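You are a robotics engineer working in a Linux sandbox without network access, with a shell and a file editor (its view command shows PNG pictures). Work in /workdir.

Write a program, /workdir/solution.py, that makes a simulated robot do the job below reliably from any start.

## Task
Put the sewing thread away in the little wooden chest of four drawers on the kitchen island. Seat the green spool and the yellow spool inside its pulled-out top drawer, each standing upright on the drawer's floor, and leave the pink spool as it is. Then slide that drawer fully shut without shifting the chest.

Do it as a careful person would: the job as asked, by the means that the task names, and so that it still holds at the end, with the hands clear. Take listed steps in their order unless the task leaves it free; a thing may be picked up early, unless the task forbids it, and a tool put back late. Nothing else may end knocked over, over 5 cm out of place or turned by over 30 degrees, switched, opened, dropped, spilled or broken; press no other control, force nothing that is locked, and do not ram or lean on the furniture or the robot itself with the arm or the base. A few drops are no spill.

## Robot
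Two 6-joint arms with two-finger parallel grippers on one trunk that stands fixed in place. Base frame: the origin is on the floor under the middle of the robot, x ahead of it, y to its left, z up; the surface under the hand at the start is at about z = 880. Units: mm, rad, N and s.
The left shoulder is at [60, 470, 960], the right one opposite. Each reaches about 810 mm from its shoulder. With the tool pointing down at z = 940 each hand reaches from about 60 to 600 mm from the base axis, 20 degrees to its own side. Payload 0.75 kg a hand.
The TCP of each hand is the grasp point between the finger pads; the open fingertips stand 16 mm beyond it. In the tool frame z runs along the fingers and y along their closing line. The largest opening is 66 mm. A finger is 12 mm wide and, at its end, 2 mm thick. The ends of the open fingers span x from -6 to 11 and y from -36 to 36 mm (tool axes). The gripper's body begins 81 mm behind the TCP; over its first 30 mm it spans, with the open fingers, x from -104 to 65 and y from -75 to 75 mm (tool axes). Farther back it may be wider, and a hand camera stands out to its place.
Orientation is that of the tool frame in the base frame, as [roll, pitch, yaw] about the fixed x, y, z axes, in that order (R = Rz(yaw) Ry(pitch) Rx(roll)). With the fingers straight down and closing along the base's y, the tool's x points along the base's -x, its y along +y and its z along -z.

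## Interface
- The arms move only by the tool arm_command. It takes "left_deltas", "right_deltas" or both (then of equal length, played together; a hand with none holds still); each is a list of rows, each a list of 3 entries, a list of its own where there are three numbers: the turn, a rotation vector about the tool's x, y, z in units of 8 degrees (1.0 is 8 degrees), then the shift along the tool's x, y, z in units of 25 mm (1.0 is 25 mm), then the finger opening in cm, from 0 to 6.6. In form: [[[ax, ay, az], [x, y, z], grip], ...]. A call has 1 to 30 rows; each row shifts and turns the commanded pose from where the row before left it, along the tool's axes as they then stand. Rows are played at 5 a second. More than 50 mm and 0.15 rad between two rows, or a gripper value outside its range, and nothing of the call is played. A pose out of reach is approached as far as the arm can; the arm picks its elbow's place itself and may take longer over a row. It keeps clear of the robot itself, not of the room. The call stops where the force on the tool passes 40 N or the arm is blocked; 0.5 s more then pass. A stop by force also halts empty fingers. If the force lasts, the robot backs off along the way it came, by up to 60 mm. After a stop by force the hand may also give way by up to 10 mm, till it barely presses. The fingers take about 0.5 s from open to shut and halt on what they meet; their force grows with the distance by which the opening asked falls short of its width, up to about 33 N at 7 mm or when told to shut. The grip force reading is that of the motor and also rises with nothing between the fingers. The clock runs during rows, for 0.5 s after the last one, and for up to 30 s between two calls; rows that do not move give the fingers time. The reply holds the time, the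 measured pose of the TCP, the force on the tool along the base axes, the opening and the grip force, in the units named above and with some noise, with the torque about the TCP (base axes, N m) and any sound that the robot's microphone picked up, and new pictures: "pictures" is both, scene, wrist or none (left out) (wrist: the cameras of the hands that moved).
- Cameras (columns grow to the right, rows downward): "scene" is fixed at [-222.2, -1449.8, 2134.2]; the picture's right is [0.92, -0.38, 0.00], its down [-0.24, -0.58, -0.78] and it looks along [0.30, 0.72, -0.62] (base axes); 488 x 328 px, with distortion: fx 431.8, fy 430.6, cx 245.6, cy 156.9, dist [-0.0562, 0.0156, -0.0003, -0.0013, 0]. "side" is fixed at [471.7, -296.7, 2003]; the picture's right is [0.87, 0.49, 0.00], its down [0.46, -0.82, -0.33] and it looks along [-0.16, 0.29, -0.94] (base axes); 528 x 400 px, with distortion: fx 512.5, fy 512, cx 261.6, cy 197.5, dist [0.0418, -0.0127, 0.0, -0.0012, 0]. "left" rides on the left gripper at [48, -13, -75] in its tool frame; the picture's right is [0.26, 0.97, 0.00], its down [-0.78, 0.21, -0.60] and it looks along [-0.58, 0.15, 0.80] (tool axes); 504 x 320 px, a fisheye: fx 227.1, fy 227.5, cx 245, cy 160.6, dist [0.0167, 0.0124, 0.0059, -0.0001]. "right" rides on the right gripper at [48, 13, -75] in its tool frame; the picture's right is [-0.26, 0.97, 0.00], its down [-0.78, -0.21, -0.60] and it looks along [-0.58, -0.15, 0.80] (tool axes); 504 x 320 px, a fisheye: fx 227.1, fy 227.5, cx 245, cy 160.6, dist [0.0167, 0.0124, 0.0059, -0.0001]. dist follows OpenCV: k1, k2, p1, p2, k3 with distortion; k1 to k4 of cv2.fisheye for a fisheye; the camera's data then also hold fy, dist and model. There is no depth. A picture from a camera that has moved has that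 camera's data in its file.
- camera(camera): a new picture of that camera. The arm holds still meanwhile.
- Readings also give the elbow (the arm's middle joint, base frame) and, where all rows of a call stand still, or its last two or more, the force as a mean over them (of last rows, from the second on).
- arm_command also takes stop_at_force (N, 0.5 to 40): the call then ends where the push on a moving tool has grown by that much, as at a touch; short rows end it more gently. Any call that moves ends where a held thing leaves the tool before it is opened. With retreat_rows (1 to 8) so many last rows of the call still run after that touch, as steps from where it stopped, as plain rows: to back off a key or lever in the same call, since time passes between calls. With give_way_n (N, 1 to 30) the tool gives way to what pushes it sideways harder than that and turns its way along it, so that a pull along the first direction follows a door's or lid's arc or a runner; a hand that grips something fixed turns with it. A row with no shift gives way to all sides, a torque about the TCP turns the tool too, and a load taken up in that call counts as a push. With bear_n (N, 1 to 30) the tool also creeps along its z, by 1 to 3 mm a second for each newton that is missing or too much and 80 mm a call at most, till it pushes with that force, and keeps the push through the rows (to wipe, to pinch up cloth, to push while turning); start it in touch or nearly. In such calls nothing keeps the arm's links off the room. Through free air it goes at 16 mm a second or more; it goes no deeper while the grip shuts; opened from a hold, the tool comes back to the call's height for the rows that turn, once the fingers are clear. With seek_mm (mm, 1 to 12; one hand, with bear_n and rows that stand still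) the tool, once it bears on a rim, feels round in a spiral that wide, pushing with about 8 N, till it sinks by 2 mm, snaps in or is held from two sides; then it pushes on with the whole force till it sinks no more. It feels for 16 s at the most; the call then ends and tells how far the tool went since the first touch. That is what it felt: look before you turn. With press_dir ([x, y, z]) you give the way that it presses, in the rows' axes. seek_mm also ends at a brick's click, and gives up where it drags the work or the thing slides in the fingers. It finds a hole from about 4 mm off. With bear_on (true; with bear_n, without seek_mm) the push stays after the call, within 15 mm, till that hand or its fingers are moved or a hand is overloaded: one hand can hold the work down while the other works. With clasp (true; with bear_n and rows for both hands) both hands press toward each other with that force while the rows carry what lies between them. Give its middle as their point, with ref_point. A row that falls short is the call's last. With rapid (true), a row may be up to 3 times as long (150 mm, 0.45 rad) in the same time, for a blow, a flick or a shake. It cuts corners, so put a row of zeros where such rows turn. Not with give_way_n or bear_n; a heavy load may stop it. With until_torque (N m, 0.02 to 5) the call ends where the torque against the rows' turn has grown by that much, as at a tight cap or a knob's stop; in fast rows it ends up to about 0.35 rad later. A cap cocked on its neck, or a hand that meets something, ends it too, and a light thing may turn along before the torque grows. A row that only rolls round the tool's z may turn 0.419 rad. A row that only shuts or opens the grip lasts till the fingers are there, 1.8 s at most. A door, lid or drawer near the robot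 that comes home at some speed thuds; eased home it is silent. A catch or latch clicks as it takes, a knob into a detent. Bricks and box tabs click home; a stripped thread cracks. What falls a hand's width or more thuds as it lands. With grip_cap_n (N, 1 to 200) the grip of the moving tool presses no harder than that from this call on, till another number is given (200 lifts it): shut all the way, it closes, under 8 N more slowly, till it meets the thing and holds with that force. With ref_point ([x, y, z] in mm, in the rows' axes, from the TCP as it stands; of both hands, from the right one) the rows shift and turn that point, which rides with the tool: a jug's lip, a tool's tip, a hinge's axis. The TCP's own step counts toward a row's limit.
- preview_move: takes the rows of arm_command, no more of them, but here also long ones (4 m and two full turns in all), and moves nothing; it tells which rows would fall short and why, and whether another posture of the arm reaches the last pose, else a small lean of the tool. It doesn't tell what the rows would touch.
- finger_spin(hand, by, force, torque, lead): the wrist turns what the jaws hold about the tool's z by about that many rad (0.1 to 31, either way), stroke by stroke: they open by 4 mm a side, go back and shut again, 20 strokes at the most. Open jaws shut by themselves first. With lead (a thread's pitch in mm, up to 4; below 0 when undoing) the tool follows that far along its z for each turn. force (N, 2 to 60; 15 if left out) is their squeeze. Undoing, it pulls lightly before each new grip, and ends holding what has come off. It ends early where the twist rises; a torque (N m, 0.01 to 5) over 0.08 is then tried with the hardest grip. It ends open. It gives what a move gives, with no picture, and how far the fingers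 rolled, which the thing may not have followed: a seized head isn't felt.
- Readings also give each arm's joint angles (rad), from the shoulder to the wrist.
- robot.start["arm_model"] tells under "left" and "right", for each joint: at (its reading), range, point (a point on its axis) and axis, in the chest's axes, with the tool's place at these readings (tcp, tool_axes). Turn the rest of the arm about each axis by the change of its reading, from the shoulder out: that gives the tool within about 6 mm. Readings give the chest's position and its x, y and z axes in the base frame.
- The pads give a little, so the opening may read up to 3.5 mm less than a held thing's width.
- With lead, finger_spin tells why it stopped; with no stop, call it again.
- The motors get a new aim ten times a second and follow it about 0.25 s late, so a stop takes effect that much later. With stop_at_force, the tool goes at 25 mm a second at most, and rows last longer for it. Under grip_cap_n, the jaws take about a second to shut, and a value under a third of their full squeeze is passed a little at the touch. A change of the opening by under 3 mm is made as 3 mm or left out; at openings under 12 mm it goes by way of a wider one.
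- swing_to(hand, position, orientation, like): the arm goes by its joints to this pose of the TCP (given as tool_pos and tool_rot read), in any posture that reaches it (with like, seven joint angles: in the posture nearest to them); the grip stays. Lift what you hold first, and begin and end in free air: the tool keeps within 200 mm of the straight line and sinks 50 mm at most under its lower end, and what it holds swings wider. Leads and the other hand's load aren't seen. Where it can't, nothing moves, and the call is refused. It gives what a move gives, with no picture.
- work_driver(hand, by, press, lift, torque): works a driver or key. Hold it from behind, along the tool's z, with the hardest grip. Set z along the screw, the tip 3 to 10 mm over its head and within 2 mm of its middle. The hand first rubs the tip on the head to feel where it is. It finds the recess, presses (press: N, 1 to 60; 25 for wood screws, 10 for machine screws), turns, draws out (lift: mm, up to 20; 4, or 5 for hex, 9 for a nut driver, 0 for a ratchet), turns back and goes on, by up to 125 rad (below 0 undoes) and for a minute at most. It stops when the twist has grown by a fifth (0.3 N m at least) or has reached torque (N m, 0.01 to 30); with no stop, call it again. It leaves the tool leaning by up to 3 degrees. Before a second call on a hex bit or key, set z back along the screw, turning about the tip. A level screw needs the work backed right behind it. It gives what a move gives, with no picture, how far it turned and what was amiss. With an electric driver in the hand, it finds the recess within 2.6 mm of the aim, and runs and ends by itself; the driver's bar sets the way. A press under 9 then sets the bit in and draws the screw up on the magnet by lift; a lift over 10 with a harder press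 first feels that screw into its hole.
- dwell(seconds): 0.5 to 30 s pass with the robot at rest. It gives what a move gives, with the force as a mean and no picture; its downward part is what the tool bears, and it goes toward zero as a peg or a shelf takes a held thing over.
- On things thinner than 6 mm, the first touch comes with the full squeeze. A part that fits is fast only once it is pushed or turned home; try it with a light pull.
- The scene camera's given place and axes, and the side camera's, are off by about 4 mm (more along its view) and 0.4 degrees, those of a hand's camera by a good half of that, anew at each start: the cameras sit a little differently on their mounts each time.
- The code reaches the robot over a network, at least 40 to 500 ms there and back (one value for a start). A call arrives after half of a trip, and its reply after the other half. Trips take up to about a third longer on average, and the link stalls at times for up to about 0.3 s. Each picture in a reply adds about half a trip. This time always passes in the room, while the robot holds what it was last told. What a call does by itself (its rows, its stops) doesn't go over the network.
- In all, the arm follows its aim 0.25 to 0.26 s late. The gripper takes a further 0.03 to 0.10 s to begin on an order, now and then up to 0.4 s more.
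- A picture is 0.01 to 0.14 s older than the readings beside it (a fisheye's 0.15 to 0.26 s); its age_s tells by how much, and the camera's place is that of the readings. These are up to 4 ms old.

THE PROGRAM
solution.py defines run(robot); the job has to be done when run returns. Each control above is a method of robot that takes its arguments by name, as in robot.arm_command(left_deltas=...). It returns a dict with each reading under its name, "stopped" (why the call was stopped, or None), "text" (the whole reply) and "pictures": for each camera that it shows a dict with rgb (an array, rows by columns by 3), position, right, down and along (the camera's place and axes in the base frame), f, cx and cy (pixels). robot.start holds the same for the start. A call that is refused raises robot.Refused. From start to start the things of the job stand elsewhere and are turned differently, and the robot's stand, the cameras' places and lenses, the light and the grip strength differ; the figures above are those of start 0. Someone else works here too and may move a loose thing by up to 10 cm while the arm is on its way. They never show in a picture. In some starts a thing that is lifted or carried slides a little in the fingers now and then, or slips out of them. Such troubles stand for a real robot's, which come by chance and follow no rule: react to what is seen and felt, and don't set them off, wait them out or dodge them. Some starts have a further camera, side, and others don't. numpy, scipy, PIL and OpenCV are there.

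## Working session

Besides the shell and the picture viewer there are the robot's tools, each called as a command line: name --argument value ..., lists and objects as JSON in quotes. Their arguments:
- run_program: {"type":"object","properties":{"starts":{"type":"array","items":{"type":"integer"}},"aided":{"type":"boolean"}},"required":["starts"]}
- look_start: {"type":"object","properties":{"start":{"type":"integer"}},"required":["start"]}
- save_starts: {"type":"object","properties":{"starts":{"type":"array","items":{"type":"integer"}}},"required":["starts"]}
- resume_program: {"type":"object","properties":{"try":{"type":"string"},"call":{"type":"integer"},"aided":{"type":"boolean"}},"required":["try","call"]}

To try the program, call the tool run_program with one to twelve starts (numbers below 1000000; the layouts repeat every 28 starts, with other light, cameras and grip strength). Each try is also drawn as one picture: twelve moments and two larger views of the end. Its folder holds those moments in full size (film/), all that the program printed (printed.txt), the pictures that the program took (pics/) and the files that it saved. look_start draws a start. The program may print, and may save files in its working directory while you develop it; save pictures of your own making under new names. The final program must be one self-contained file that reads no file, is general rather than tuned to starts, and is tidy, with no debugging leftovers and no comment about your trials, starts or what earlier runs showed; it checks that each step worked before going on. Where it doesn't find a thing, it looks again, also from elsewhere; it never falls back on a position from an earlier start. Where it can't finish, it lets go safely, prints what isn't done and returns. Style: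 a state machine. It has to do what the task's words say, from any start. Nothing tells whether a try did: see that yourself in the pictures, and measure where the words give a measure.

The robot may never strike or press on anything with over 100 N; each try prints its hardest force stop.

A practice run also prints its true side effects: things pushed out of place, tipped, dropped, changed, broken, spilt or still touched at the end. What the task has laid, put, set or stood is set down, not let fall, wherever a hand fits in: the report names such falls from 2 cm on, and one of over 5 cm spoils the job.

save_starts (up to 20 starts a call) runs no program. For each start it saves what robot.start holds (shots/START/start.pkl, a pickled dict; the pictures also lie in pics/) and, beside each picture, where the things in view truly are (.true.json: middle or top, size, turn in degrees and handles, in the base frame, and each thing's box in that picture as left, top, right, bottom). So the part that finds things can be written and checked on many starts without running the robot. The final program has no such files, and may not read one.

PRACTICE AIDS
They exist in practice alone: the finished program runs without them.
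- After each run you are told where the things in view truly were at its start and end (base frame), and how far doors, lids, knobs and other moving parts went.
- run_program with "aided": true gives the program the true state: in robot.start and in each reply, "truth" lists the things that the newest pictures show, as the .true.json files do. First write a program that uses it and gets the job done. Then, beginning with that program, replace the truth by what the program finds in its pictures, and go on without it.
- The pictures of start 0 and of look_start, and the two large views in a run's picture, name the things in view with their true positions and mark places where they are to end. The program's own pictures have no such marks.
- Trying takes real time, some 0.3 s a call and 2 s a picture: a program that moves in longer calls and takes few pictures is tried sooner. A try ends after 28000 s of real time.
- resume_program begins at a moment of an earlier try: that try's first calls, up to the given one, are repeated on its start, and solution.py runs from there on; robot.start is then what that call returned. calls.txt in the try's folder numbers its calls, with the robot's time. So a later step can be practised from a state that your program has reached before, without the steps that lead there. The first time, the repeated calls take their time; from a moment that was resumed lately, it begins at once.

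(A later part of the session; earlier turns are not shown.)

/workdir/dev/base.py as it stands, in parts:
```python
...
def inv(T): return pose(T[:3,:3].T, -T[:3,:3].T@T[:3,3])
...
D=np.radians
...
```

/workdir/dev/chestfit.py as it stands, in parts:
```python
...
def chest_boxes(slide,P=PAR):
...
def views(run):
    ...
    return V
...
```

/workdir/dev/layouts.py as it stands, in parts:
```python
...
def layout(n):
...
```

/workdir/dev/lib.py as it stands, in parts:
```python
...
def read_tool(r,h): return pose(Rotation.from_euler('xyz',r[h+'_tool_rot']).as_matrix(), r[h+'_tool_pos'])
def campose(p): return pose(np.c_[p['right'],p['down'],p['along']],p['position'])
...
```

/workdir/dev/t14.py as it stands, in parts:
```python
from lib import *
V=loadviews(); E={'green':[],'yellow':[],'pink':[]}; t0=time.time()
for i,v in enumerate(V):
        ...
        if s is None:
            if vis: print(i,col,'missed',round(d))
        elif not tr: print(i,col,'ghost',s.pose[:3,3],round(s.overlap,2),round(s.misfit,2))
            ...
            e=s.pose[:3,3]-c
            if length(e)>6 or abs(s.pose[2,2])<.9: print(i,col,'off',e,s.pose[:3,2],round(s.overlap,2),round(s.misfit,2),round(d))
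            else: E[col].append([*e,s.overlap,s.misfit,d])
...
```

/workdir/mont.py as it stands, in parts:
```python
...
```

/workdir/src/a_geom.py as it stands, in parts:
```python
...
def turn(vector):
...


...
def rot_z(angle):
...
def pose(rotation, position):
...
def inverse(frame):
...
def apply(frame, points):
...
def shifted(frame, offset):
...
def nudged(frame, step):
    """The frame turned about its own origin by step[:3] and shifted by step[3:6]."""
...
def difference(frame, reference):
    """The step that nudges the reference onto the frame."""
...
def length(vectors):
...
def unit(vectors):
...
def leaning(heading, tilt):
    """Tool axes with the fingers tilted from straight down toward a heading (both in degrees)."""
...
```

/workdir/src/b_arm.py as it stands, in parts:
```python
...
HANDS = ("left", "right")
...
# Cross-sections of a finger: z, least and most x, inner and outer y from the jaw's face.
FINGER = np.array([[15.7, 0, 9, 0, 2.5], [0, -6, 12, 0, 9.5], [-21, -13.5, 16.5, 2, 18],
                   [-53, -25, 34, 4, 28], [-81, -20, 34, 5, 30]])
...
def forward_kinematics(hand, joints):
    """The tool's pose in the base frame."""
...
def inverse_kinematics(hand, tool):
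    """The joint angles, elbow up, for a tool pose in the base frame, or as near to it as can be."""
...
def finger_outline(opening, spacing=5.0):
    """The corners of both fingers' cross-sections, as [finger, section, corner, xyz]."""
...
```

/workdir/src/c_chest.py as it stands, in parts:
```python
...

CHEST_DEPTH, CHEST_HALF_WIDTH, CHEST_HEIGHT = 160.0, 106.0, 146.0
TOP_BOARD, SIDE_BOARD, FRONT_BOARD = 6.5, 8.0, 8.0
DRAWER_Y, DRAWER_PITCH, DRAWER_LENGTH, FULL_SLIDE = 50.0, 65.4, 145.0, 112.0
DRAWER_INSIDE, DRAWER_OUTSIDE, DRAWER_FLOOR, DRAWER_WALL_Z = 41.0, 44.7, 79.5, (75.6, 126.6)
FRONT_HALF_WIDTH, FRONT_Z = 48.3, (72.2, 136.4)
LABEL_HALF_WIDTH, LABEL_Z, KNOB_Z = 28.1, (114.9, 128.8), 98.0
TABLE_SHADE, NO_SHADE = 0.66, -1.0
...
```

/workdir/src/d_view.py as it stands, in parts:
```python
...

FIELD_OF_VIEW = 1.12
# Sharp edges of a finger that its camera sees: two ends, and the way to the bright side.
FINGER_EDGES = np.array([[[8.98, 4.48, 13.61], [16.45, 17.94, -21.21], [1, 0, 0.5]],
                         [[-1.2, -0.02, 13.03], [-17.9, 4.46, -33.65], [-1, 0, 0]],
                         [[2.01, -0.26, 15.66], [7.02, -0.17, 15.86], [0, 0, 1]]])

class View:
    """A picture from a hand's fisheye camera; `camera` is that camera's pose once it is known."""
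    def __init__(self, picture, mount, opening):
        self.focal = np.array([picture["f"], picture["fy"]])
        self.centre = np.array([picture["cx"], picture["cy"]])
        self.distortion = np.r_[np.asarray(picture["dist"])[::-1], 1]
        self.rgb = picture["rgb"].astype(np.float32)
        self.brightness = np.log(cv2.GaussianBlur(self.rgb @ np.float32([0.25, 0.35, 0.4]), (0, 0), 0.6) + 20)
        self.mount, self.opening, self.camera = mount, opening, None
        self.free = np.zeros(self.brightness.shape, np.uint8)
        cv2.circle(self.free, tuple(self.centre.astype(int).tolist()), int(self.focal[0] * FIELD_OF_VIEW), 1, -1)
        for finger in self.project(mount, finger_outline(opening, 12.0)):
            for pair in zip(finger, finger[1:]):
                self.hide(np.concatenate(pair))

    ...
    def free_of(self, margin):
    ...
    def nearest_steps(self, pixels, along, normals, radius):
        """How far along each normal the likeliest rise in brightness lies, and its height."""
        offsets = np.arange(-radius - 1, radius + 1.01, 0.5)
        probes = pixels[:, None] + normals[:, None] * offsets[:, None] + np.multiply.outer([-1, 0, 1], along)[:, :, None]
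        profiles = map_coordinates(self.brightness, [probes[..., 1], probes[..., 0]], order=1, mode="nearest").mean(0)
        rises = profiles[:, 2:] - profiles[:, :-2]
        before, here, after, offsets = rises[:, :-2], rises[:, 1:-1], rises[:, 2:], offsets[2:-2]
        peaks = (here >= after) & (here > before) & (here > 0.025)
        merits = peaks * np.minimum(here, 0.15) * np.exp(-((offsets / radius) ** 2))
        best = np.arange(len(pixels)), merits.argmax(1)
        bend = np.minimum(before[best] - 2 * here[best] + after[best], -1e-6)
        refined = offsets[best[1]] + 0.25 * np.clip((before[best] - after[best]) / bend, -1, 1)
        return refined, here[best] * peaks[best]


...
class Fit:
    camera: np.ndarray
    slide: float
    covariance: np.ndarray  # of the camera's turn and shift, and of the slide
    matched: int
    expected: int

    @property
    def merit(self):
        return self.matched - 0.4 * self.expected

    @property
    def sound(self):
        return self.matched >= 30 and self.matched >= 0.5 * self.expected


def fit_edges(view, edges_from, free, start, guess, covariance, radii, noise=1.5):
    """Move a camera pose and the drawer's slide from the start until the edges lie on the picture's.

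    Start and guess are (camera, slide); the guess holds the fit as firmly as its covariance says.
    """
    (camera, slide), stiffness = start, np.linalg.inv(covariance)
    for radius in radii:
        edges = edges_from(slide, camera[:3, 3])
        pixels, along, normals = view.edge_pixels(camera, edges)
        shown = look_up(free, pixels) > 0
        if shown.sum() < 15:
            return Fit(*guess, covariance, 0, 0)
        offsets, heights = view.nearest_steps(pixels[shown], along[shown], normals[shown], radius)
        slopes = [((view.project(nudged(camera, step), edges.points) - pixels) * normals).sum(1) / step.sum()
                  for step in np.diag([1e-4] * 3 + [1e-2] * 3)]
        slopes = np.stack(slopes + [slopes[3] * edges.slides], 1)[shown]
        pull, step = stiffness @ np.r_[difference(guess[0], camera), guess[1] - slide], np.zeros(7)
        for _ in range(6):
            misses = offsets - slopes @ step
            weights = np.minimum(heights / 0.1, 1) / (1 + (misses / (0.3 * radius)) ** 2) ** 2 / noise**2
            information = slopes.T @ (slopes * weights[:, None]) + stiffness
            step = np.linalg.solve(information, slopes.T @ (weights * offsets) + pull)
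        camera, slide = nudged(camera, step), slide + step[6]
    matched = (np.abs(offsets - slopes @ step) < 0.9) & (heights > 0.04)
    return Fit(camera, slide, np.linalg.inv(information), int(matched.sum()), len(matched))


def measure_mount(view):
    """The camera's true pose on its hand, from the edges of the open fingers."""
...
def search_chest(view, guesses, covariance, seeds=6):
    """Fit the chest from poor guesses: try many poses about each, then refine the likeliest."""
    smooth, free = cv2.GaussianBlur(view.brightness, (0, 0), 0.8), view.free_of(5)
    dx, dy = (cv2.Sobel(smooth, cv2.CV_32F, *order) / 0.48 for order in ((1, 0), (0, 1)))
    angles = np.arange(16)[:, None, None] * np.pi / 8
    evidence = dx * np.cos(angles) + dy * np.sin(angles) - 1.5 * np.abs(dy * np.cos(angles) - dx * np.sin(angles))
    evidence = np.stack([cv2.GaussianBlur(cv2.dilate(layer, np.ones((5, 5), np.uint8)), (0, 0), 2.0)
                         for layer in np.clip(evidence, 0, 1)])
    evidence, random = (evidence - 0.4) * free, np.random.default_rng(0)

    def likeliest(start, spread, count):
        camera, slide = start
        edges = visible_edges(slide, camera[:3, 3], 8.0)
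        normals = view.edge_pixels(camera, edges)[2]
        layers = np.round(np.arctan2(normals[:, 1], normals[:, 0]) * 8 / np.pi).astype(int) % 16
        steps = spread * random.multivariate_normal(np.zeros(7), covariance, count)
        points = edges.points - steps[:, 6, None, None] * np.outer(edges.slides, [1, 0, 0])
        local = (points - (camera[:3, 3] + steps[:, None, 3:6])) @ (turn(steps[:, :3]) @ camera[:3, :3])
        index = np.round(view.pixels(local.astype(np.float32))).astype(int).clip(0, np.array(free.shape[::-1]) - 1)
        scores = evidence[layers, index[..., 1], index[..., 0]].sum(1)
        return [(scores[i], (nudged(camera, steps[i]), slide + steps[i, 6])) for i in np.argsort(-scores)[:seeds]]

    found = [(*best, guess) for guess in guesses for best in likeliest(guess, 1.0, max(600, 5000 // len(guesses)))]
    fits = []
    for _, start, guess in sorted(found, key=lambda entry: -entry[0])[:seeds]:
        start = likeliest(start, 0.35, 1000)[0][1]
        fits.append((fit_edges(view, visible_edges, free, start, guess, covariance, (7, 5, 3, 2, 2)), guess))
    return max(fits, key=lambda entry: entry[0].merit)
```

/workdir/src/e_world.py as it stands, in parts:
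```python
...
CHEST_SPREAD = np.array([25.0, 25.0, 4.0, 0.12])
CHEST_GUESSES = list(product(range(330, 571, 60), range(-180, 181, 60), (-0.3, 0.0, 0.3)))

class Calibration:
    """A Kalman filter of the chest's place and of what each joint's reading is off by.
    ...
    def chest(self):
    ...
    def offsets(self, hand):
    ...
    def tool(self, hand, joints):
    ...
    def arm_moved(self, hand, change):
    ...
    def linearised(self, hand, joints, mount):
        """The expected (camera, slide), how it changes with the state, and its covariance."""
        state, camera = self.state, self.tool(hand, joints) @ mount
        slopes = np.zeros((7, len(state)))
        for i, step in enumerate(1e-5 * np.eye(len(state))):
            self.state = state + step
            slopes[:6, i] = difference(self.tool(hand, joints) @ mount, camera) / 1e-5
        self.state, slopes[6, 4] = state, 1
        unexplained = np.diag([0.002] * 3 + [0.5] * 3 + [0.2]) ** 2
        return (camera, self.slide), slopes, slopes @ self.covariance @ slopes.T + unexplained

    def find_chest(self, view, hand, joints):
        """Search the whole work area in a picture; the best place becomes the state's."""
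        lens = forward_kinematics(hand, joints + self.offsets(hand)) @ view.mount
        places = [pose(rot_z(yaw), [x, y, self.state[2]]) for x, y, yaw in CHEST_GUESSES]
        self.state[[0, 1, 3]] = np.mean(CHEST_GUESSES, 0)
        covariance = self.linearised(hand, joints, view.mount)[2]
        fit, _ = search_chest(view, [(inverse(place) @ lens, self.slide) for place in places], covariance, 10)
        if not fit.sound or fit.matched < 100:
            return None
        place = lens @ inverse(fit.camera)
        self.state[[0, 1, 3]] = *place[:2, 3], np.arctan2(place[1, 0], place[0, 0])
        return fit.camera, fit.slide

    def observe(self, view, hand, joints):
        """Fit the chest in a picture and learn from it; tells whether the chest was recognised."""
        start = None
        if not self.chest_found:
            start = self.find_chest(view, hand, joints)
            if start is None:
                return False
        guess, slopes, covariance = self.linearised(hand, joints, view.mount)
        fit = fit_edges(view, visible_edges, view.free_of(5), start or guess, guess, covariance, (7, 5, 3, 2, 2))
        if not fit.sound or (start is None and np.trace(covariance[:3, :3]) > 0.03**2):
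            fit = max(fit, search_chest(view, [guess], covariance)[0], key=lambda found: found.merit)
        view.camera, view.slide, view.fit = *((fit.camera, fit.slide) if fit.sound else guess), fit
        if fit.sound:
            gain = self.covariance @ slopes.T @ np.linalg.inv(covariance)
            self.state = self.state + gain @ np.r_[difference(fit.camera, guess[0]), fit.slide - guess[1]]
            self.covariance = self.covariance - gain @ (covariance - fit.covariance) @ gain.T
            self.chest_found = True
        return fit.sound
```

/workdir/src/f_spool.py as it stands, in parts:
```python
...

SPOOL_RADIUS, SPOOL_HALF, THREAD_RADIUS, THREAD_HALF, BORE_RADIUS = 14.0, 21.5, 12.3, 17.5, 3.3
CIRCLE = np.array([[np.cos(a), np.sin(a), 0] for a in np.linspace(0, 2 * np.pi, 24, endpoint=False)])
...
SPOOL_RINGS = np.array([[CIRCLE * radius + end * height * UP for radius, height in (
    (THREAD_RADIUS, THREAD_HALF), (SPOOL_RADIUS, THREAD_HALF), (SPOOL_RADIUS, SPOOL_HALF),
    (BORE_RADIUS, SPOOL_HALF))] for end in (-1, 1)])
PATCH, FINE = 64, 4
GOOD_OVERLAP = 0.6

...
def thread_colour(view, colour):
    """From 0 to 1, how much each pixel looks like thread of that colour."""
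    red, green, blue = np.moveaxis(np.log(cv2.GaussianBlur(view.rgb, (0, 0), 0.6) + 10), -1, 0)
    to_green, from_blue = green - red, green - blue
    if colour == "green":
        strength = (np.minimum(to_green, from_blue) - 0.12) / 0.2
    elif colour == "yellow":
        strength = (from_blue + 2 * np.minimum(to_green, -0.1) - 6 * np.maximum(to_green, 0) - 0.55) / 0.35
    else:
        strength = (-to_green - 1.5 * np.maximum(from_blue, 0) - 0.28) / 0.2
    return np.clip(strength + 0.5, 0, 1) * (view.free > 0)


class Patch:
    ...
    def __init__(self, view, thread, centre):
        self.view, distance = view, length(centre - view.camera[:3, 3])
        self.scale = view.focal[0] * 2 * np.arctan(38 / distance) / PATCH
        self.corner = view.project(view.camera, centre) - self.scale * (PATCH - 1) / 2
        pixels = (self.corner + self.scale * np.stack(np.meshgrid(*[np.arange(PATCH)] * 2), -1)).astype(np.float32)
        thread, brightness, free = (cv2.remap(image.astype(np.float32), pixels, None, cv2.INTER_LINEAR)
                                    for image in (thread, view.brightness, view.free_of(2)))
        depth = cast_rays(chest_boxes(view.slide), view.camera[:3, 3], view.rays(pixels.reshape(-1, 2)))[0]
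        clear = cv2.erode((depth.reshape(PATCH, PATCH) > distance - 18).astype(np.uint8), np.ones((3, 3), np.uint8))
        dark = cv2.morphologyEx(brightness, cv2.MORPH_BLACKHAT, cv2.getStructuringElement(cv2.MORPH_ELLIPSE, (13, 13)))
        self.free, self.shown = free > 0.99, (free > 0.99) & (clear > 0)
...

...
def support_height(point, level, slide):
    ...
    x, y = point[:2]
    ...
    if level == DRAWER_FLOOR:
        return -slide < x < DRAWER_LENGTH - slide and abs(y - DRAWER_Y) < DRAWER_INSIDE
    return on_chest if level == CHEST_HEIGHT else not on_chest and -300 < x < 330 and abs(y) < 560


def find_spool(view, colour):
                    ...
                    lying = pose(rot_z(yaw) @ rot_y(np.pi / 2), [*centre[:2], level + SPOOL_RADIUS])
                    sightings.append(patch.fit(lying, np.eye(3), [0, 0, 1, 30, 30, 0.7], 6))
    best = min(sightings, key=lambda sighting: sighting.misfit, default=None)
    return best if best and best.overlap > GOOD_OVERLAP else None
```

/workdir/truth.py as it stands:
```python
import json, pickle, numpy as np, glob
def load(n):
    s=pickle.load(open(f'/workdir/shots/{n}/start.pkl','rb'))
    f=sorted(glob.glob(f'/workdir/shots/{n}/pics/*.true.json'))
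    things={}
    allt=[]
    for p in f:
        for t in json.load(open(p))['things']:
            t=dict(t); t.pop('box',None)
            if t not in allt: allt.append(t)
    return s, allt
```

```bash
cd /workdir && python3 - <<'E'
import re
def sub(f,a,b,n=1):
    s=open(f).read(); assert s.count(a)>=1,(f,a); open(f,'w').write(s.replace(a,b))
f='src/c_chest.py'
sub(f,"160.0, 106.0, 146.0","160.5, 105.7, 145.7")
sub(f,"6.5, 8.0, 8.0","6.5, 8.3, 7.8")
sub(f,"50.0, 65.4, 145.0, 112.0","50.0, 65.1, 145.0, 112.0")
sub(f,"41.0, 44.7, 79.5, (75.6, 126.6)","41.1, 44.2, 79.5, (75.8, 126.2)")
sub(f,"48.3, (72.2, 136.4)","48.1, (72.0, 135.9)")
sub(f,"28.1, (114.9, 128.8)","27.8, (114.9, 128.2)")
f='src/d_view.py'
sub(f,"FIELD_OF_VIEW = 1.12","FIELD_OF_VIEW = 1.17")
sub(f,"[[8.98, 4.48, 13.61], [16.45, 17.94, -21.21]","[[9.28, 4.01, 13.54], [16.6, 18.02, -21.4]")
sub(f,"[[-1.2, -0.02, 13.03], [-17.9, 4.46, -33.65]","[[-1.65, 0.02, 13.2], [-18.2, 4.47, -33.58]")
sub(f,"[[2.01, -0.26, 15.66], [7.02, -0.17, 15.86]","[[2.02, -0.27, 16.17], [7.03, -0.22, 16.29]")
sub(f,"np.log(cv2.GaussianBlur(self.rgb @ np.float32([0.25, 0.35, 0.4]), (0, 0), 0.6) + 20)","cv2.GaussianBlur(self.rgb @ np.float32([0.25, 0.35, 0.4]), (0, 0), 0.6) + 20")
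sub(f,"rises = profiles[:, 2:] - profiles[:, :-2]","rises = (profiles[:, 2:] - profiles[:, :-2]) / profiles.mean(1, keepdims=True)")
sub(f,"cv2.GaussianBlur(view.brightness, (0, 0), 0.8)","cv2.GaussianBlur(np.log(view.brightness), (0, 0), 0.8)")
sub(f,"    covariance: np.ndarray  # of the camera's turn and shift, and of the slide\n","    information: np.ndarray  # on the camera's turn and shift and on the slide, per square pixel\n")
sub(f,"0.5 * self.expected","0.45 * self.expected")
sub(f,"radii, noise=1.5):","radii):")
sub(f,"return Fit(*guess, covariance, 0, 0)","return Fit(*guess, np.zeros((7, 7)), 0, 0)")
sub(f," ** 2) ** 2 / noise**2"," ** 2) ** 2")
sub(f,"""slopes.T @ (slopes * weights[:, None]) + stiffness
            step = np.linalg.solve(information,""","""slopes.T @ (slopes * weights[:, None])
            step = np.linalg.solve(information + stiffness,""")
sub(f,"np.linalg.inv(information), int","information, int")
sub(f,"""covariance,
                    (16, 12, 8, 4, 3, 2), noise=0.7)""","covariance, (16, 12, 8, 4, 3, 2))")
sub(f,"""(fit_edges(view, visible_edges, free, start, guess, covariance, (7, 5, 3, 2, 2)), guess))
    return max(fits, key=lambda entry: entry[0].merit)""","""fit_edges(view, visible_edges, free, start, guess, covariance, (6, 4, 3, 2, 2)))
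    return max(fits, key=lambda fit: fit.merit)""")
f='src/b_arm.py'
sub(f,"[[15.7, 0, 9, 0, 2.5]","[[16.2, 0, 9, 0, 2.5]")
f='src/f_spool.py'
sub(f,"THREAD_RADIUS, THREAD_HALF, BORE_RADIUS = 14.0, 21.5, 12.3, 17.5, 3.3","THREAD_RADIUS, THREAD_HALF, RIM_HALF, BORE_RADIUS = 14.0, 21.5, 12.0, 15.8, 17.8, 3.2")
sub(f,"(SPOOL_RADIUS, THREAD_HALF), (SPOOL","(SPOOL_RADIUS, RIM_HALF), (SPOOL")
sub(f,"(thread, view.brightness, view.free_of(2))","(thread, np.log(view.brightness), view.free_of(2))")
sub(f,"-300 < x < 330 and abs(y) < 560","-260 < x < 215 and abs(y) < 500")
f='src/e_world.py'
s=open(f).read()
s=s[:s.index("        unexplained = np.diag")]+'''        return (camera, self.slide), slopes, slopes @ self.covariance @ slopes.T

    def find_chest(self, view, hand, joints):
        """Search the whole work area in a picture; the best place becomes the state's."""
        lens = forward_kinematics(hand, joints + self.offsets(hand)) @ view.mount
        places = [pose(rot_z(yaw), [x, y, self.state[2]]) for x, y, yaw in CHEST_GUESSES]
        self.state[[0, 1, 3]] = np.mean(CHEST_GUESSES, 0)
        covariance = self.linearised(hand, joints, view.mount)[2] + FIT_FREEDOM
        fit = search_chest(view, [(inverse(place) @ lens, self.slide) for place in places], covariance, 10)
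        place = lens @ inverse(fit.camera)
        self.state[[0, 1, 3]] = *place[:2, 3], np.arctan2(place[1, 0], place[0, 0])
        return fit

    def observe(self, view, hand, joints):
        """Fit the chest in a picture, learn from it and give the view its camera's pose.

        Tells whether the chest was recognised.
        """
        first = None if self.chest_found else self.find_chest(view, hand, joints)
        guess, slopes, covariance = self.linearised(hand, joints, view.mount)
        start, loose = (first.camera, first.slide) if first else guess, covariance + FIT_FREEDOM
        fit = fit_edges(view, visible_edges, view.free_of(5), start, guess, loose, (8, 6, 4, 3, 2, 2))
        if fit.expected and fit.matched < 0.7 * fit.expected or np.trace(covariance[:3, :3]) > 0.03**2:
            fit = max(fit, search_chest(view, [guess], loose, 4), key=lambda found: found.merit)
        recognised = fit.sound and (self.chest_found or fit.matched > max(150, 0.6 * fit.expected))
        if recognised:
            surprise = np.r_[difference(fit.camera, guess[0]), fit.slide - guess[1]]
            noise = np.linalg.inv(fit.information / EDGE_NOISE**2 + 1e-6 * np.linalg.inv(loose)) + FIT_FLOOR
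            self.covariance *= np.clip(surprise @ np.linalg.solve(covariance + noise, surprise) / 12, 1, 3)
            gain = self.covariance @ slopes.T @ np.linalg.inv(slopes @ self.covariance @ slopes.T + noise)
            self.state = self.state + gain @ surprise
            self.covariance = self.covariance - gain @ slopes @ self.covariance
            self.chest_found = True
        view.camera, view.slide, view.fit = self.tool(hand, joints) @ view.mount, self.slide, fit
        return recognised
'''
s=s.replace("CHEST_GUESSES = list","EDGE_NOISE = 3.0\nFIT_FREEDOM = np.diag([0.015] * 3 + [4.0] * 3 + [0.5]) ** 2\nFIT_FLOOR = np.diag([0.002] * 3 + [0.5] * 3 + [0.3]) ** 2\nCHEST_GUESSES = list")
open(f,'w').write(s)
E
cat > dev/t12.py <<'E'
from lib import *
out=[]; D=[]
for run in sys.argv[1:]:
    log=pickle.load(open(f'/workdir/runs/{run}/log.pkl','rb')); s=log[0][2]; M={}; q={}
    for h in HANDS:
        p=s['pictures'][h]; T=read_tool(s,h); M[h]=measure_mount(View(p,inverse(T)@campose(p),s[h+'_opening'])); q[h]=inverse_kinematics(h,T)
    C=Calibration(); c=[t for t in s['truth'] if 'chest' in t['name']][0]['centre']; o=np.array([c[0]-80,c[1],880]); n={'left':0,'right':0}
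    for tag,kw,r in log:
        if 'left_tool_pos' in r: last=r
        if tag=='camera':
            h=kw['camera']; j=inverse_kinematics(h,read_tool(last,h)); C.arm_moved(h,j-q[h]); q[h]=j; n[h]+=1
            v=View(r['pictures'][h],M[h],last[h+'_opening']); before=C.tool(h,j); t=time.time(); ok=C.observe(v,h,j); d=difference(C.tool(h,j),before); e=difference(v.fit.camera@inverse(v.mount),C.tool(h,j))
            if n[h]>1: D.append([v.fit.matched/max(1,v.fit.expected),np.degrees(length(d[:3])),length(d[3:]),np.degrees(length(e[:3])),length(e[3:]),time.time()-t])
            if not ok or (n[h]>1 and length(d[3:])>4): print(len(out),run,h[0],ok,v.fit.matched,v.fit.expected,np.degrees(d[:3]).round(1),d[3:].round(1),round(C.slide,1),round(time.time()-t,1))
            v.truth=[(np.array(t['centre'])-o) for t in r['truth'] if 'spool' in t['name']]; v.hand=h; v.run=run; out.append(v)
    print(C.state[:3]-o,C.state[3:5],np.degrees(C.state[5:11]),np.degrees(C.state[17:23]))
print(np.percentile(D,[0,10,50,90,100],axis=0))
pickle.dump([v.__dict__ for v in out],open('/workdir/v/views.pkl','wb'))
E
cd dev; python3 t12.py 005_start11 005_start12 005_start14 005_start19 005_start25 005_start26; sed -i "s/E={'green':\[\],'yellow':\[\],'pink':\[\]}/E={'green':[],'yellow':[]}/; s/if vis: print/if vis and d<350: print/; s/if length(e)>6 or/if length(e)>max(4,d\/30) or/" t14.py; python3 t14.py
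```

```text
[ 8.01  2.3  -0.55] [ -0.   111.82] [-0.33  0.33 -0.46  2.19 -1.85  4.01] [ 0.16  0.57 -0.95 -0.29 -1.52  0.1 ]
[ 9.85 -0.45 -2.04] [ -0.01 112.03] [ 0.42  0.04 -0.01 -0.58 -2.84  1.64] [ 0.17  0.71 -0.38 -1.6  -1.85 -1.04]
49 005_start14 l True 406 455 [0.4 0.1 0.1] [ 7.2 -0.3 -0.5] 112.8 0.1
[ 4.02  1.25 -0.3 ] [  0.01 112.39] [ 1.29 -0.24 -0.08 -2.22  0.26  2.72] [ 0.33 -0.1   0.02 -0.39 -1.95  1.24]
83 005_start19 l True 78 101 [-0.4 -0.1  0.3] [ 1.4 -2.5  3. ] 111.8 0.6
88 005_start19 r True 322 408 [0.1 0.3 0.5] [ 5.3 -3.2  0.2] 111.9 0.1
[ 6.8   2.6  -1.32] [ -0.01 111.88] [ 0.74  0.29  0.11  0.17 -1.33  0.66] [-2.54 -0.54  0.09  6.5  -1.11  0.1 ]
118 005_start25 r True 75 102 [-0.1 -0.6  0.1] [-0.5 -4.1  0.5] 112.3 0.1
[ 0.77  2.84 -0.06] [  0.01 112.3 ] [ 0.47  0.74 -0.8   1.55  2.33 -2.33] [ 1.29  0.25 -0.44 -2.25 -1.29 -4.92]
[ 6.11  5.33 -1.48] [  0.   112.27] [ 0.98  0.15 -0.14  0.47  0.5   0.76] [-0.48 -0.29  0.25  3.06 -3.03 -4.  ]
[[0.46 0.01 0.12 0.01 0.04 0.09]
 [0.6  0.09 0.39 0.12 0.32 0.1 ]
 [0.76 0.2  0.95 0.21 0.71 0.12]
 [0.87 0.51 2.65 0.47 1.87 0.79]
 [0.92 1.09 7.26 1.04 3.65 0.9 ]]
8 green off [ -0.64 -11.67  -7.04] [0.07 1.   0.  ] 0.66 0.34 582
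10 yellow off [6.08 1.7  0.48] [0. 0. 1.] 0.91 0.09 163
14 green off [145.04 398.28 138.67] [1.  0.1 0. ] 0.67 0.33 356
17 yellow off [-4.66 -0.11 -7.  ] [-0.89  0.45  0.  ] 0.78 0.22 394
26 yellow off [-10.51  -6.54  -7.14] [0.8 0.6 0. ] 0.66 0.35 363
27 green off [-8.37 10.08 -6.96] [-0.64  0.77  0.  ] 0.75 0.28 412
29 green off [-4.43 -4.45 -6.99] [0.86 0.52 0.  ] 0.9 0.1 402
30 yellow off [-11.79  -3.33  -7.03] [0.93 0.36 0.  ] 0.74 0.27 357
31 green off [-7.72 10.41 -7.07] [-0.62  0.79  0.  ] 0.75 0.29 409
35 yellow off [ 4.96  8.99 -7.  ] [-0.49  0.87  0.  ] 0.66 0.34 123
50 green off [ 6.5   3.38 -7.  ] [0.32 0.95 0.  ] 0.76 0.26 484
51 green off [ 5.29  6.7  -7.05] [0.36 0.93 0.  ] 0.75 0.27 488
55 green off [ 5.16  7.6  -7.01] [0.35 0.94 0.  ] 0.76 0.27 490
56 green off [-3.61 -5.87 -7.02] [-0.18  0.98  0.  ] 0.67 0.33 621
57 green off [12.06 10.11 -6.89] [0.48 0.88 0.  ] 0.71 0.34 575
66 yellow off [ 0.93 -6.52 -7.  ] [-0.75  0.66  0.  ] 0.74 0.26 331
68 yellow off [ 3.45 24.74 -6.94] [ 0.98 -0.22  0.  ] 0.91 0.09 415
83 green off [ -3.18 -17.6    0.49] [0. 0. 1.] 0.81 0.19 493
86 green missed 349
91 green missed 211
107 yellow off [6.22 4.48 0.48] [0. 0. 1.] 0.87 0.13 157
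113 yellow off [-7.08 -2.37 -7.04] [0.76 0.65 0.  ] 0.75 0.26 407
118 yellow off [-4.   50.26 -6.97] [ 0.81 -0.58  0.  ] 0.88 0.12 597
120 yellow missed 343
121 yellow missed 317
122 green off [ 4.15  8.53 -7.04] [0.16 0.99 0.  ] 0.75 0.27 421
123 green off [-5.8  10.2  -7.01] [-0.52  0.86  0.  ] 0.75 0.28 416
123 yellow missed 280
127 yellow missed 275
128 yellow missed 218
129 green off [ 10.28 -16.7   -6.94] [0.66 0.75 0.  ] 0.8 0.22 490
132 yellow missed 281
133 green off [-5.1  10.67 -7.06] [-0.47  0.89  0.  ] 0.75 0.27 432
133 yellow missed 331
141 green missed 123
142 yellow off [ 3.35 30.4  -6.97] [0.98 0.19 0.  ] 0.73 0.27 510
green 64
[[ -3.56  -5.27   0.13   0.66   0.06 133.1 ]
 [  0.05  -2.88   0.33   0.75   0.09 175.7 ]
 [  0.8   -0.35   0.44   0.82   0.19 313.98]
 [  1.79   0.56   0.49   0.91   0.27 433.76]
 [  3.55   6.69   0.51   0.94   0.35 458.93]]
yellow 59
[[ -2.58  -3.51   0.28   0.6    0.11 105.69]
 [ -0.83  -0.76   0.33   0.63   0.16 155.94]
 [ -0.27   0.31   0.43   0.76   0.24 312.16]
 [  0.75   1.53   0.47   0.85   0.38 362.25]
 [  2.39   2.73   0.51   0.89   0.4  414.7 ]]
0.041942037366054674
```

```bash
cd /workdir && cat > src/g_plan.py <<'E'
# ------------------------------------------------------------------------------------- planning

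AMPLE_ROOM, LEAST_ROOM = 12.0, 3.0
GRASP_OPENING, RELEASE_OPENING = 50.0, 37.0
PAD = np.array([3.5, 0.0, 8.0])  # the spot between the finger pads that takes a spool's axis
GRASP_ABOVE_MIDDLE = 11.0
CRUISE_Z = CHEST_HEIGHT + 12
STAGING_SPOTS = list(product(range(-90, -29, 30), (-230, -200, -170, 190, 220, 250)))


@dataclass
class Hold:
    """How a hand holds a spool: the tool's tilt that stands it upright, and its middle in the tool frame."""
    tilt: float
    middle: np.ndarray

    @property
    def pose(self):
        return pose(leaning(0, self.tilt).T, self.middle)

    def tool(self, heading, centre, lying=False):
        axes = leaning(heading, self.tilt - np.copysign(90, self.tilt) * lying)
        return pose(axes, centre - axes @ self.middle)


@dataclass
class Place:
    """A tool pose that takes or leaves a spool, the room about the hand there, and its worth."""
    heading: float
    centre: np.ndarray
    lying: bool
    room: float
    worth: float


def is_lying(spool):
    return abs(spool[2, 2]) < 0.7


def hand_points(opening, hold=None):
    """Points on a hand in the tool frame, and which of them belong to a spool that it holds."""
    points = np.concatenate([finger_outline(opening).reshape(-1, 3), BODY_POINTS])
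    load = apply(hold.pose, SPOOL_RINGS[:, 2, ::2]).reshape(-1, 3) if hold else np.zeros((0, 3))
    return np.concatenate([points, load]), np.arange(len(points) + len(load)) >= len(points)


class Planner:
    """Finds tool poses and paths that one arm can reach and that keep clear of chest and spools."""

    def __init__(self, calibration, hand, spools):
        self.calibration, self.hand, self.spools = calibration, hand, list(spools)
        self.boxes = chest_boxes(calibration.slide)
        self.shoulder = apply(inverse(calibration.chest), SHOULDERS[hand])

    def room(self, tools, body):
        """The least gap between the hand and its surroundings at each pose, up to an ample one."""
        (points, loaded), tools = body, np.asarray(tools)
        points = points @ tools[:, :3, :3].transpose(0, 2, 1) + tools[:, None, :3, 3]
        points[:, loaded, 2] += AMPLE_ROOM  # a held spool may rest on what is under it
        points = points[:, points[..., 2].min(0) < CHEST_HEIGHT + 2 * SPOOL_HALF + AMPLE_ROOM].astype(np.float32)
        gaps = points[..., 2].min(1, initial=AMPLE_ROOM)
        for box in self.boxes:
            outside = np.maximum(np.maximum(np.float32(box.low) - points, points - np.float32(box.high)), 0)
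            gaps = np.minimum(gaps, np.sqrt(np.einsum("pnk,pnk->pn", outside, outside).min(1, initial=1e6)))
        for spool in self.spools:
            local = apply(inverse(spool), points)
            outside = np.maximum([length(local[..., :2]) - SPOOL_RADIUS, np.abs(local[..., 2]) - SPOOL_HALF], 0)
            gaps = np.minimum(gaps, np.hypot(*outside).min(1, initial=1e6))
        return gaps

    def spare_reach(self, tool):
        return FULL_STRETCH - length(tool[..., :3, 3] - WRIST_TO_TCP * tool[..., :3, 2] - self.shoulder)

    def reaches(self, tool):
        joints = self.calibration.joints(self.hand, tool)
        return self.spare_reach(tool) > -0.5 and np.all((JOINT_RANGES[0] < joints) & (joints < JOINT_RANGES[1]))

    def leaned(self, tool):
        """The tool, leaned about its TCP as far as it takes to bring the wrist within reach."""
        outward = tool[:3, 3] - self.shoulder
        allowed = (outward @ outward + WRIST_TO_TCP**2 - FULL_STRETCH**2) / (2 * WRIST_TO_TCP * length(outward))
        excess = np.arccos(np.clip(unit(outward) @ tool[:3, 2], -1, 1)) - np.arccos(np.clip(allowed, -1, 1))
        return pose(turn(max(excess, 0) * unit(np.cross(tool[:3, 2], outward))) @ tool[:3, :3], tool[:3, 3])

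    def line(self, start, end):
        step = difference(end, start)
        count = int(length(step[3:]) / 8) + 1
        return [self.leaned(nudged(start, step * share)) for share in np.linspace(0, 1, count + 1)[1:]]

    def sweep(self, start, end):
        """The poses on the way between two, when all joints move evenly."""
        first, last = (self.calibration.joints(self.hand, tool) for tool in (start, end))
        count = int(np.abs(last - first).max() / 0.02) + 1
        return [self.calibration.tool(self.hand, joints) for joints in np.linspace(first, last, count + 1)[1:]]

    def way_out(self, tool, body):
        """The roomiest way up from a pose: first a draw back within the fingers' plane, then straight up."""
        back = unit(np.cross(UP, tool[:3, 1]))
        back = back * (1 if back @ tool[:3, 2] < 0 else -1)
        rise = CRUISE_Z - apply(tool, body[0])[:, 2].min()
        ways = []
        for draw in (0, 15, 30, 50, 70) if rise > 0 else ():
            corner = shifted(tool, draw * back + min(38, rise) * UP)
            legs = self.line(tool, corner), self.line(corner, shifted(corner, max(rise - 38, 0) * UP))
            ways.append((self.room(legs[0] + legs[1], body).min() + self.room(legs[1], body).min() - draw / 25, legs))
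        return max(ways, key=lambda way: way[0])[1] if ways else ([tool], [tool])

    def route(self, start, end, body):
        """A clear path between two poses: direct if there is room, or else over the chest."""
        direct, ends = self.sweep(start, end), self.room([start, end], body).min()
        if self.room(direct, body).min() > ends - 1:
            return direct
        rise, fall = (sum(self.way_out(tool, body), []) for tool in (start, end))
        paths = []
        for extra in (0, 15, 30, 60):
            tops = [self.leaned(shifted(way[-1], extra * UP)) for way in (rise, fall)]
            paths.append(rise + self.sweep(rise[-1], tops[0]) + self.sweep(*tops)
                         + self.sweep(tops[1], fall[-1]) + fall[::-1] + [end])
            if self.room(paths[-1], body).min() > ends - 1:
                break
        return max(paths, key=lambda path: self.room(path, body).min())

    def places(self, hold, headings, centres, lying, body, favour=0.0):
        """For each heading that can be reached, the best of the given spots for a spool so held."""
        centres, found = np.array(centres, float), []
        for heading in headings:
            tools = np.tile(hold.tool(heading, np.zeros(3), lying), (len(centres), 1, 1))
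            tools[:, :3, 3] += centres
            near = np.nonzero(self.spare_reach(tools) > 0)[0]
            if len(near) and self.reaches(tools[near[0]]):
                rooms = self.room(tools[near], body)
                worths = rooms + np.broadcast_to(favour, len(centres))[near]
                best = near[worths.argmax()]
                wrist = self.calibration.joints(self.hand, tools[best])[[3, 5]]
                found.append(Place(heading, centres[best], lying, rooms[worths.argmax()], worths.max() - length(wrist)))
        return max(found, key=lambda place: place.worth, default=None)

    def drawer_place(self, hold, last):
        """The best spot in the open drawer; unless it is the last spool, one that leaves room for another."""
        slide, margin = self.calibration.slide, SPOOL_RADIUS + 5
        spots = np.array([[x, y, DRAWER_FLOOR + SPOOL_HALF] for x in np.arange(-slide + margin, -margin, 4)
                          for y in np.arange(-DRAWER_INSIDE + margin + 2, DRAWER_INSIDE - margin, 4) + DRAWER_Y])
        favour = 0.0 if last else -0.3 * np.maximum(spots[:, 0] - (-slide + 100), -1e3) * 0 - 0.25 * np.maximum(-slide + 72 - spots[:, 0], 0)
        return self.places(hold, range(-100, 101, 10), spots, False, hand_points(RELEASE_OPENING, hold), favour)

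    def table_place(self, hold):
        """A clear spot on the table from which the spool can be taken anew, standing if that can be."""
        body, options = hand_points(GRASP_OPENING, hold), []
        for lying, height in ((False, SPOOL_HALF), (True, SPOOL_RADIUS)):
            spots = [[x, y, height] for x, y in STAGING_SPOTS if (y > 0) == (self.hand == "left")]
            place = self.places(hold, range(-180, 180, 15), spots, lying, body)
            if place and place.room > LEAST_ROOM:
                return place
        return None

    def grasp(self, spool, tilt):
        """The best way to take a spool with the tool at that tilt, as (hold, place)."""
        if is_lying(spool):
            along = np.degrees(np.arctan2(spool[1, 2], spool[0, 2]))
            hold, headings = Hold(tilt - np.copysign(90, tilt), PAD), (along, along + 180)
        else:
            hold = Hold(tilt, PAD - GRASP_ABOVE_MIDDLE * leaning(0, tilt)[2])
            headings = range(-180, 180, 10)
        return hold, self.places(hold, headings, [spool[:3, 3]], is_lying(spool), hand_points(GRASP_OPENING))
E
cat > dev/t17.py <<'E'
from lib import *
def calib(x,y):
    C=Calibration(); C.state[:2]=x,y; return C
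up=lambda x,y,z=DRAWER_FLOOR:pose(np.eye(3),[x,y,z+SPOOL_HALF])
pink=up(1,58)
spots=np.array([[x,y,DRAWER_FLOOR+SPOOL_HALF] for x in np.arange(-92,-20,4) for y in np.arange(30,72,4)])
import itertools
for cx,cy in ((420,-50),(420,0),(420,50),(470,0),(470,50)):
    C=calib(cx,cy); tab={}
    for h in HANDS:
        P=Planner(C,h,[pink]); E=[]
        for tilt in range(0,45,5):
            hold=Hold(tilt,PAD-GRASP_ABOVE_MIDDLE*leaning(0,tilt)[2]); body=hand_points(RELEASE_OPENING,hold)
            for hd in range(-100,101,10):
                T=np.array([hold.tool(hd,s) for s in spots]); ok=P.spare_reach(T)>0
                if not ok.any() or not P.reaches(T[ok][0]): continue
                r=np.where(ok,P.room(T,body),0)
                # room to another spool at offset
                E.append((tilt,hd,r,T,body))
        tab[h]=E
    for first,second in (('right','left'),('left','right')):
        best1=np.max([e[2] for e in tab[first]],0); res=[]
        for i in np.argsort(-best1):
            if res and best1[i]<=max(r[0] for r in res): break
            P=Planner(C,second,[up(*spots[i,:2])]); P.boxes=[]; b=(0,)
            for tilt,hd,r,T,body in tab[second]:
                k=np.nonzero(r>b[0])[0]
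                if len(k)==0: continue
                rr=np.minimum(r[k],P.room(T[k],body))
                if rr.max()>b[0]: b=(rr.max(),tilt,hd,spots[k[rr.argmax()],:2])
            e=max(tab[first],key=lambda e:e[2][i])
            res.append((min(best1[i],b[0]),best1[i],e[0],e[1],spots[i,:2],b))
        r=max(res,key=lambda r:r[0]); print(cx,cy,first,'best alone %.1f'%best1.max(),'pair %.1f'%r[0],'first %.1f'%r[1],r[2:5],'second %.1f'%r[5][0],r[5][1:],flush=True)
E
cd dev && time python3 t17.py
```

```text
420 -50 right best alone 12.0 pair 9.8 first 12.0 (10, 90, array([-52.,  38.])) second 9.8 (0, 0, array([-88.,  50.]))
420 -50 left best alone 12.0 pair 9.8 first 12.0 (20, -70, array([-52.,  38.])) second 9.8 (0, 0, array([-88.,  50.]))
420 0 right best alone 12.0 pair 9.8 first 11.3 (25, 80, array([-52.,  66.])) second 9.8 (0, 0, array([-88.,  50.]))
420 0 left best alone 12.0 pair 7.9 first 10.8 (30, -100, array([-68.,  34.])) second 7.9 (20, 70, array([-52.,  66.]))
420 50 right best alone 11.3 pair 8.8 first 8.8 (35, 80, array([-52.,  66.])) second 9.8 (0, 0, array([-88.,  50.]))
420 50 left best alone 12.0 pair 7.3 first 7.3 (10, -100, array([-52.,  30.])) second 8.2 (35, 80, array([-48.,  66.]))
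470 0 right best alone 11.3 pair 9.8 first 11.3 (30, 80, array([-52.,  66.])) second 9.8 (0, 0, array([-88.,  50.]))
470 0 left best alone 12.0 pair 7.8 first 10.8 (30, -100, array([-68.,  34.])) second 7.8 (30, 70, array([-52.,  66.]))
470 50 right best alone 5.7 pair 5.7 first 5.7 (40, 90, array([-60.,  54.])) second 5.7 (0, 0, array([-92.,  46.]))
470 50 left best alone 12.0 pair 5.0 first 7.3 (10, -100, array([-60.,  30.])) second 5.0 (40, 80, array([-52.,  62.]))
real	0m47.650s
user	0m45.233s
sys	0m1.640s
```

```bash
cd /workdir && python3 - <<'E'
def sub(f,a,b):
    s=open(f).read(); assert s.count(a)==1,(f,a,s.count(a)); open(f,'w').write(s.replace(a,b))
f='src/g_plan.py'
sub(f,"""        points = points[:, points[..., 2].min(0) < CHEST_HEIGHT + 2 * SPOOL_HALF + AMPLE_ROOM].astype(np.float32)
        gaps = points[..., 2].min(1, initial=AMPLE_ROOM)
        for box in self.boxes:
            outside = np.maximum(np.maximum(np.float32(box.low) - points, points - np.float32(box.high)), 0)
            gaps = np.minimum(gaps, np.sqrt(np.einsum("pnk,pnk->pn", outside, outside).min(1, initial=1e6)))
        for spool in self.spools:
            local = apply(inverse(spool), points)
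""","""        gaps = points[..., 2].min(1, initial=AMPLE_ROOM)
        lowest, highest = points.min(0) - AMPLE_ROOM, points.max(0) + AMPLE_ROOM

        def near(low, high):
            return points[:, np.all((lowest < high) & (highest > low), 1)]

        for box in self.boxes:
            close = near(box.low, box.high)
            gaps = np.minimum(gaps, length(close - close.clip(box.low, box.high)).min(1, initial=1e6))
        for spool in self.spools:
            local = apply(inverse(spool), near(spool[:3, 3] - 26, spool[:3, 3] + 26))
""")
sub(f,"-0.3 * np.maximum(spots[:, 0] - (-slide + 100), -1e3) * 0 - 0.25 * np.maximum(-slide + 72 - spots[:, 0], 0)","0.3 * np.minimum(spots[:, 0] + slide - FRONT_RESERVE, 0)")
sub(f,"CRUISE_Z =","FRONT_RESERVE = 62.0  # how far behind the drawer's front the first spool should stand\nCRUISE_Z =")
sub(f,"        body, options = hand_points(GRASP_OPENING, hold), []\n","        body = hand_points(GRASP_OPENING, hold)\n")
open(f,'a').write('''

@dataclass
class Plan:
    hand: str
    hold: Hold
    take: Place
    to_drawer: bool
    worth: float


def plan_transfer(calibration, spool, others, last):
    """Choose the hand and the grasp that leave most room both in taking a spool and in seating it.

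    Where no grasp serves for both, the spool is first moved to a clear spot on the table.
    """
    planners = [Planner(calibration, hand, others) for hand in HANDS]
    tilts = range(-50, 61, 5) if is_lying(spool) else range(0, 46, 5)
    grasps = [(planner, *planner.grasp(spool, tilt)) for planner in planners for tilt in tilts]
    grasps = sorted((entry for entry in grasps if entry[2] and entry[2].room > LEAST_ROOM), key=lambda entry: -entry[2].worth)
    best = None
    for planner, hold, take in grasps:
        if not is_lying(spool) and (best is None or take.worth > best.worth):
            leave = planner.drawer_place(hold, last)
            if leave and leave.room > LEAST_ROOM and (best is None or min(take.worth, leave.worth) > best.worth):
                best = Plan(planner.hand, hold, take, True, min(take.worth, leave.worth))
    if best is None or best.take.room < 6:
        for planner, hold, take in grasps:
            leave = planner.table_place(hold)
            if leave and (best is None or take.worth - 3 - 20 * leave.lying > best.worth):
                best = Plan(planner.hand, hold, take, False, take.worth - 3 - 20 * leave.lying)
    return best
''')
f='src/f_spool.py'
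sub(f,"- 0.12) / 0.2","- 0.08) / 0.2")
sub(f,"- 0.55) / 0.35","- 0.5) / 0.35")
sub(f,"GOOD_OVERLAP = 0.6","GOOD_OVERLAP = 0.55")
sub(f,"""                    sightings.append(patch.fit(lying, np.eye(3), [0, 0, 1, 30, 30, 0.7], 6))
""","""                    sightings.append(patch.fit(lying, np.eye(3), [0, 0, 1, 30, 30, 0.7], 6))
                    sightings[-1].misfit += distance / 2500
""")
E
cat > dev/t18.py <<'E'
from lib import *
from layouts import layout
up=lambda x,y,z=DRAWER_FLOOR:pose(np.eye(3),[x,y,z+SPOOL_HALF])
for n in map(int,sys.argv[1:]):
    o,g,y,_=layout(n); C=Calibration(); C.state[:2]=o[:2]; others=[up(1,58)]; line=f'{n:2d}'; t=time.time()
    for sp,rest,last in ((g,[up(*y,0)],False),(y,[],True)):
        p=plan_transfer(C,up(*sp,0),others+rest,last)
        if p is None: line+=' | NONE'; continue
        P=Planner(C,p.hand,others+rest); l=P.drawer_place(p.hold,last) if p.to_drawer else P.table_place(p.hold)
        body=hand_points(25,p.hold); a,b=p.hold.tool(p.take.heading,p.take.centre),p.hold.tool(l.heading,l.centre)
        path=P.route(a,b,body)
        line+=f' | {p.hand[0]} {"D" if p.to_drawer else "T"} t{p.hold.tilt:2d} h{p.take.heading:4d} r{p.take.room:4.1f} -> h{l.heading:4d} {l.centre[:2].round()} r{l.room:4.1f} path {P.room(path,body).min():4.1f}'
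        others.append(up(*l.centre[:2]))
    print(line,round(time.time()-t,1),flush=True)
E
cd dev; python3 t18.py $(seq 0 27)
```

```text
 0 | r D t20 h  70 r12.0 -> h  60 [-49.  54.] r11.3 path 12.0 | l D t 0 h -40 r12.0 -> h   0 [-89.  50.] r 9.0 path  9.0 1.4
 1 | r D t20 h  40 r12.0 -> h  60 [-49.  54.] r11.3 path 12.0 | l D t 5 h-100 r 9.8 -> h   0 [-85.  50.] r 8.4 path  8.1 1.8
 2 | r D t40 h  40 r12.0 -> h  80 [-49.  62.] r 6.3 path  6.9 | l D t15 h -90 r10.0 -> h-100 [-69.  30.] r 7.2 path  7.2 1.4
 3 | r D t20 h  30 r12.0 -> h  60 [-49.  54.] r11.3 path 12.0 | l D t 0 h -50 r12.0 -> h   0 [-89.  50.] r 9.0 path  9.0 1.8
 4 | r D t20 h  40 r12.0 -> h  60 [-49.  54.] r11.3 path 12.0 | l D t 0 h -40 r12.0 -> h   0 [-89.  50.] r 9.0 path  9.0 1.9
 5 | l D t25 h -60 r12.0 -> h -70 [-49.  38.] r12.0 path 12.0 | l D t 0 h  90 r12.0 -> h   0 [-85.  50.] r 9.7 path 10.4 1.6
 6 | r D t25 h  30 r12.0 -> h  60 [-49.  58.] r11.1 path 12.0 | l D t10 h -90 r 8.5 -> h   0 [-85.  50.] r 8.7 path  8.7 1.5
 7 | r D t25 h  70 r12.0 -> h  60 [-49.  58.] r11.1 path 12.0 | l D t 0 h -40 r11.8 -> h   0 [-85.  50.] r 9.4 path  8.8 1.6
 8 | r D t25 h  30 r12.0 -> h  60 [-49.  58.] r11.1 path 12.0 | l D t10 h -90 r 6.2 -> h   0 [-85.  50.] r 8.7 path  8.7 1.4
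 9 | r D t20 h  50 r12.0 -> h  60 [-49.  54.] r11.3 path 12.0 | l T t45 h -90 r 7.8 -> h -60 [-90. 190.] r12.0 path 10.2 1.5
10 | r D t25 h  20 r12.0 -> h  60 [-49.  58.] r11.1 path 12.0 | l D t15 h -90 r 6.7 -> h   0 [-81.  50.] r 5.7 path  5.7 1.5
11 | r D t20 h  30 r12.0 -> h  60 [-49.  54.] r11.3 path 12.0 | l D t 0 h -40 r12.0 -> h   0 [-89.  50.] r 9.0 path  9.0 1.9
12 | r D t20 h  40 r12.0 -> h  60 [-49.  54.] r11.3 path 12.0 | l D t 0 h -30 r12.0 -> h   0 [-89.  50.] r 9.0 path  9.0 2.1
13 | r D t20 h  50 r12.0 -> h  60 [-49.  54.] r11.3 path 12.0 | l D t 0 h -30 r12.0 -> h   0 [-89.  50.] r 9.0 path  9.0 2.0
14 | r D t20 h  20 r12.0 -> h  60 [-49.  54.] r11.3 path 12.0 | l D t 0 h -40 r12.0 -> h   0 [-89.  50.] r 9.0 path  9.0 1.6
15 | r D t30 h  50 r12.0 -> h  80 [-53.  54.] r10.6 path 11.1 | l D t 0 h -90 r11.3 -> h   0 [-89.  50.] r 8.4 path  8.4 2.2
16 | r D t20 h  20 r12.0 -> h  60 [-49.  54.] r11.3 path 12.0 | l T t45 h -90 r 9.4 -> h -30 [-90. 190.] r12.0 path 11.3 1.6
17 | r D t20 h  30 r12.0 -> h  60 [-49.  54.] r11.3 path 12.0 | l D t 5 h-110 r12.0 -> h   0 [-85.  50.] r 8.4 path  8.1 1.7
18 | r D t20 h  50 r12.0 -> h  60 [-49.  54.] r11.3 path 12.0 | l D t 0 h -40 r12.0 -> h   0 [-89.  50.] r 9.0 path  9.0 2.1
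19 | l D t25 h -40 r12.0 -> h -70 [-49.  38.] r12.0 path 12.0 | l D t 0 h -30 r12.0 -> h   0 [-85.  50.] r 9.7 path 10.4 2.1
20 | r D t20 h  50 r12.0 -> h  60 [-49.  54.] r11.3 path 12.0 | l D t 0 h -80 r11.3 -> h   0 [-89.  50.] r 9.0 path  9.0 2.1
21 | r D t20 h  60 r12.0 -> h  60 [-49.  54.] r11.3 path 12.0 | l D t 0 h -80 r11.3 -> h   0 [-89.  50.] r 9.0 path  9.0 1.9
22 | r D t25 h  50 r12.0 -> h  60 [-49.  58.] r11.1 path 12.0 | l T t35 h -60 r11.9 -> h -45 [-90. 190.] r12.0 path 10.7 1.3
23 | r D t20 h  50 r12.0 -> h  60 [-49.  54.] r11.3 path 12.0 | l D t 0 h -40 r12.0 -> h   0 [-89.  50.] r 9.0 path  9.0 2.0
24 | r D t40 h  30 r12.0 -> h  80 [-49.  62.] r 6.3 path  6.9 | l D t35 h -90 r 6.1 -> h -70 [-41.  30.] r 4.5 path  1.5 1.2
25 | l D t25 h   0 r12.0 -> h -70 [-49.  38.] r12.0 path 12.0 | l D t 0 h -30 r12.0 -> h   0 [-85.  50.] r 9.7 path 10.4 2.4
26 | r D t20 h  40 r12.0 -> h  60 [-49.  54.] r11.3 path 12.0 | l D t 0 h -90 r11.4 -> h   0 [-89.  50.] r 9.0 path  9.0 2.1
27 | r D t20 h  30 r12.0 -> h  60 [-49.  54.] r11.3 path 12.0 | l D t15 h -90 r12.0 -> h   0 [-85.  50.] r 5.5 path  5.5 1.5
```

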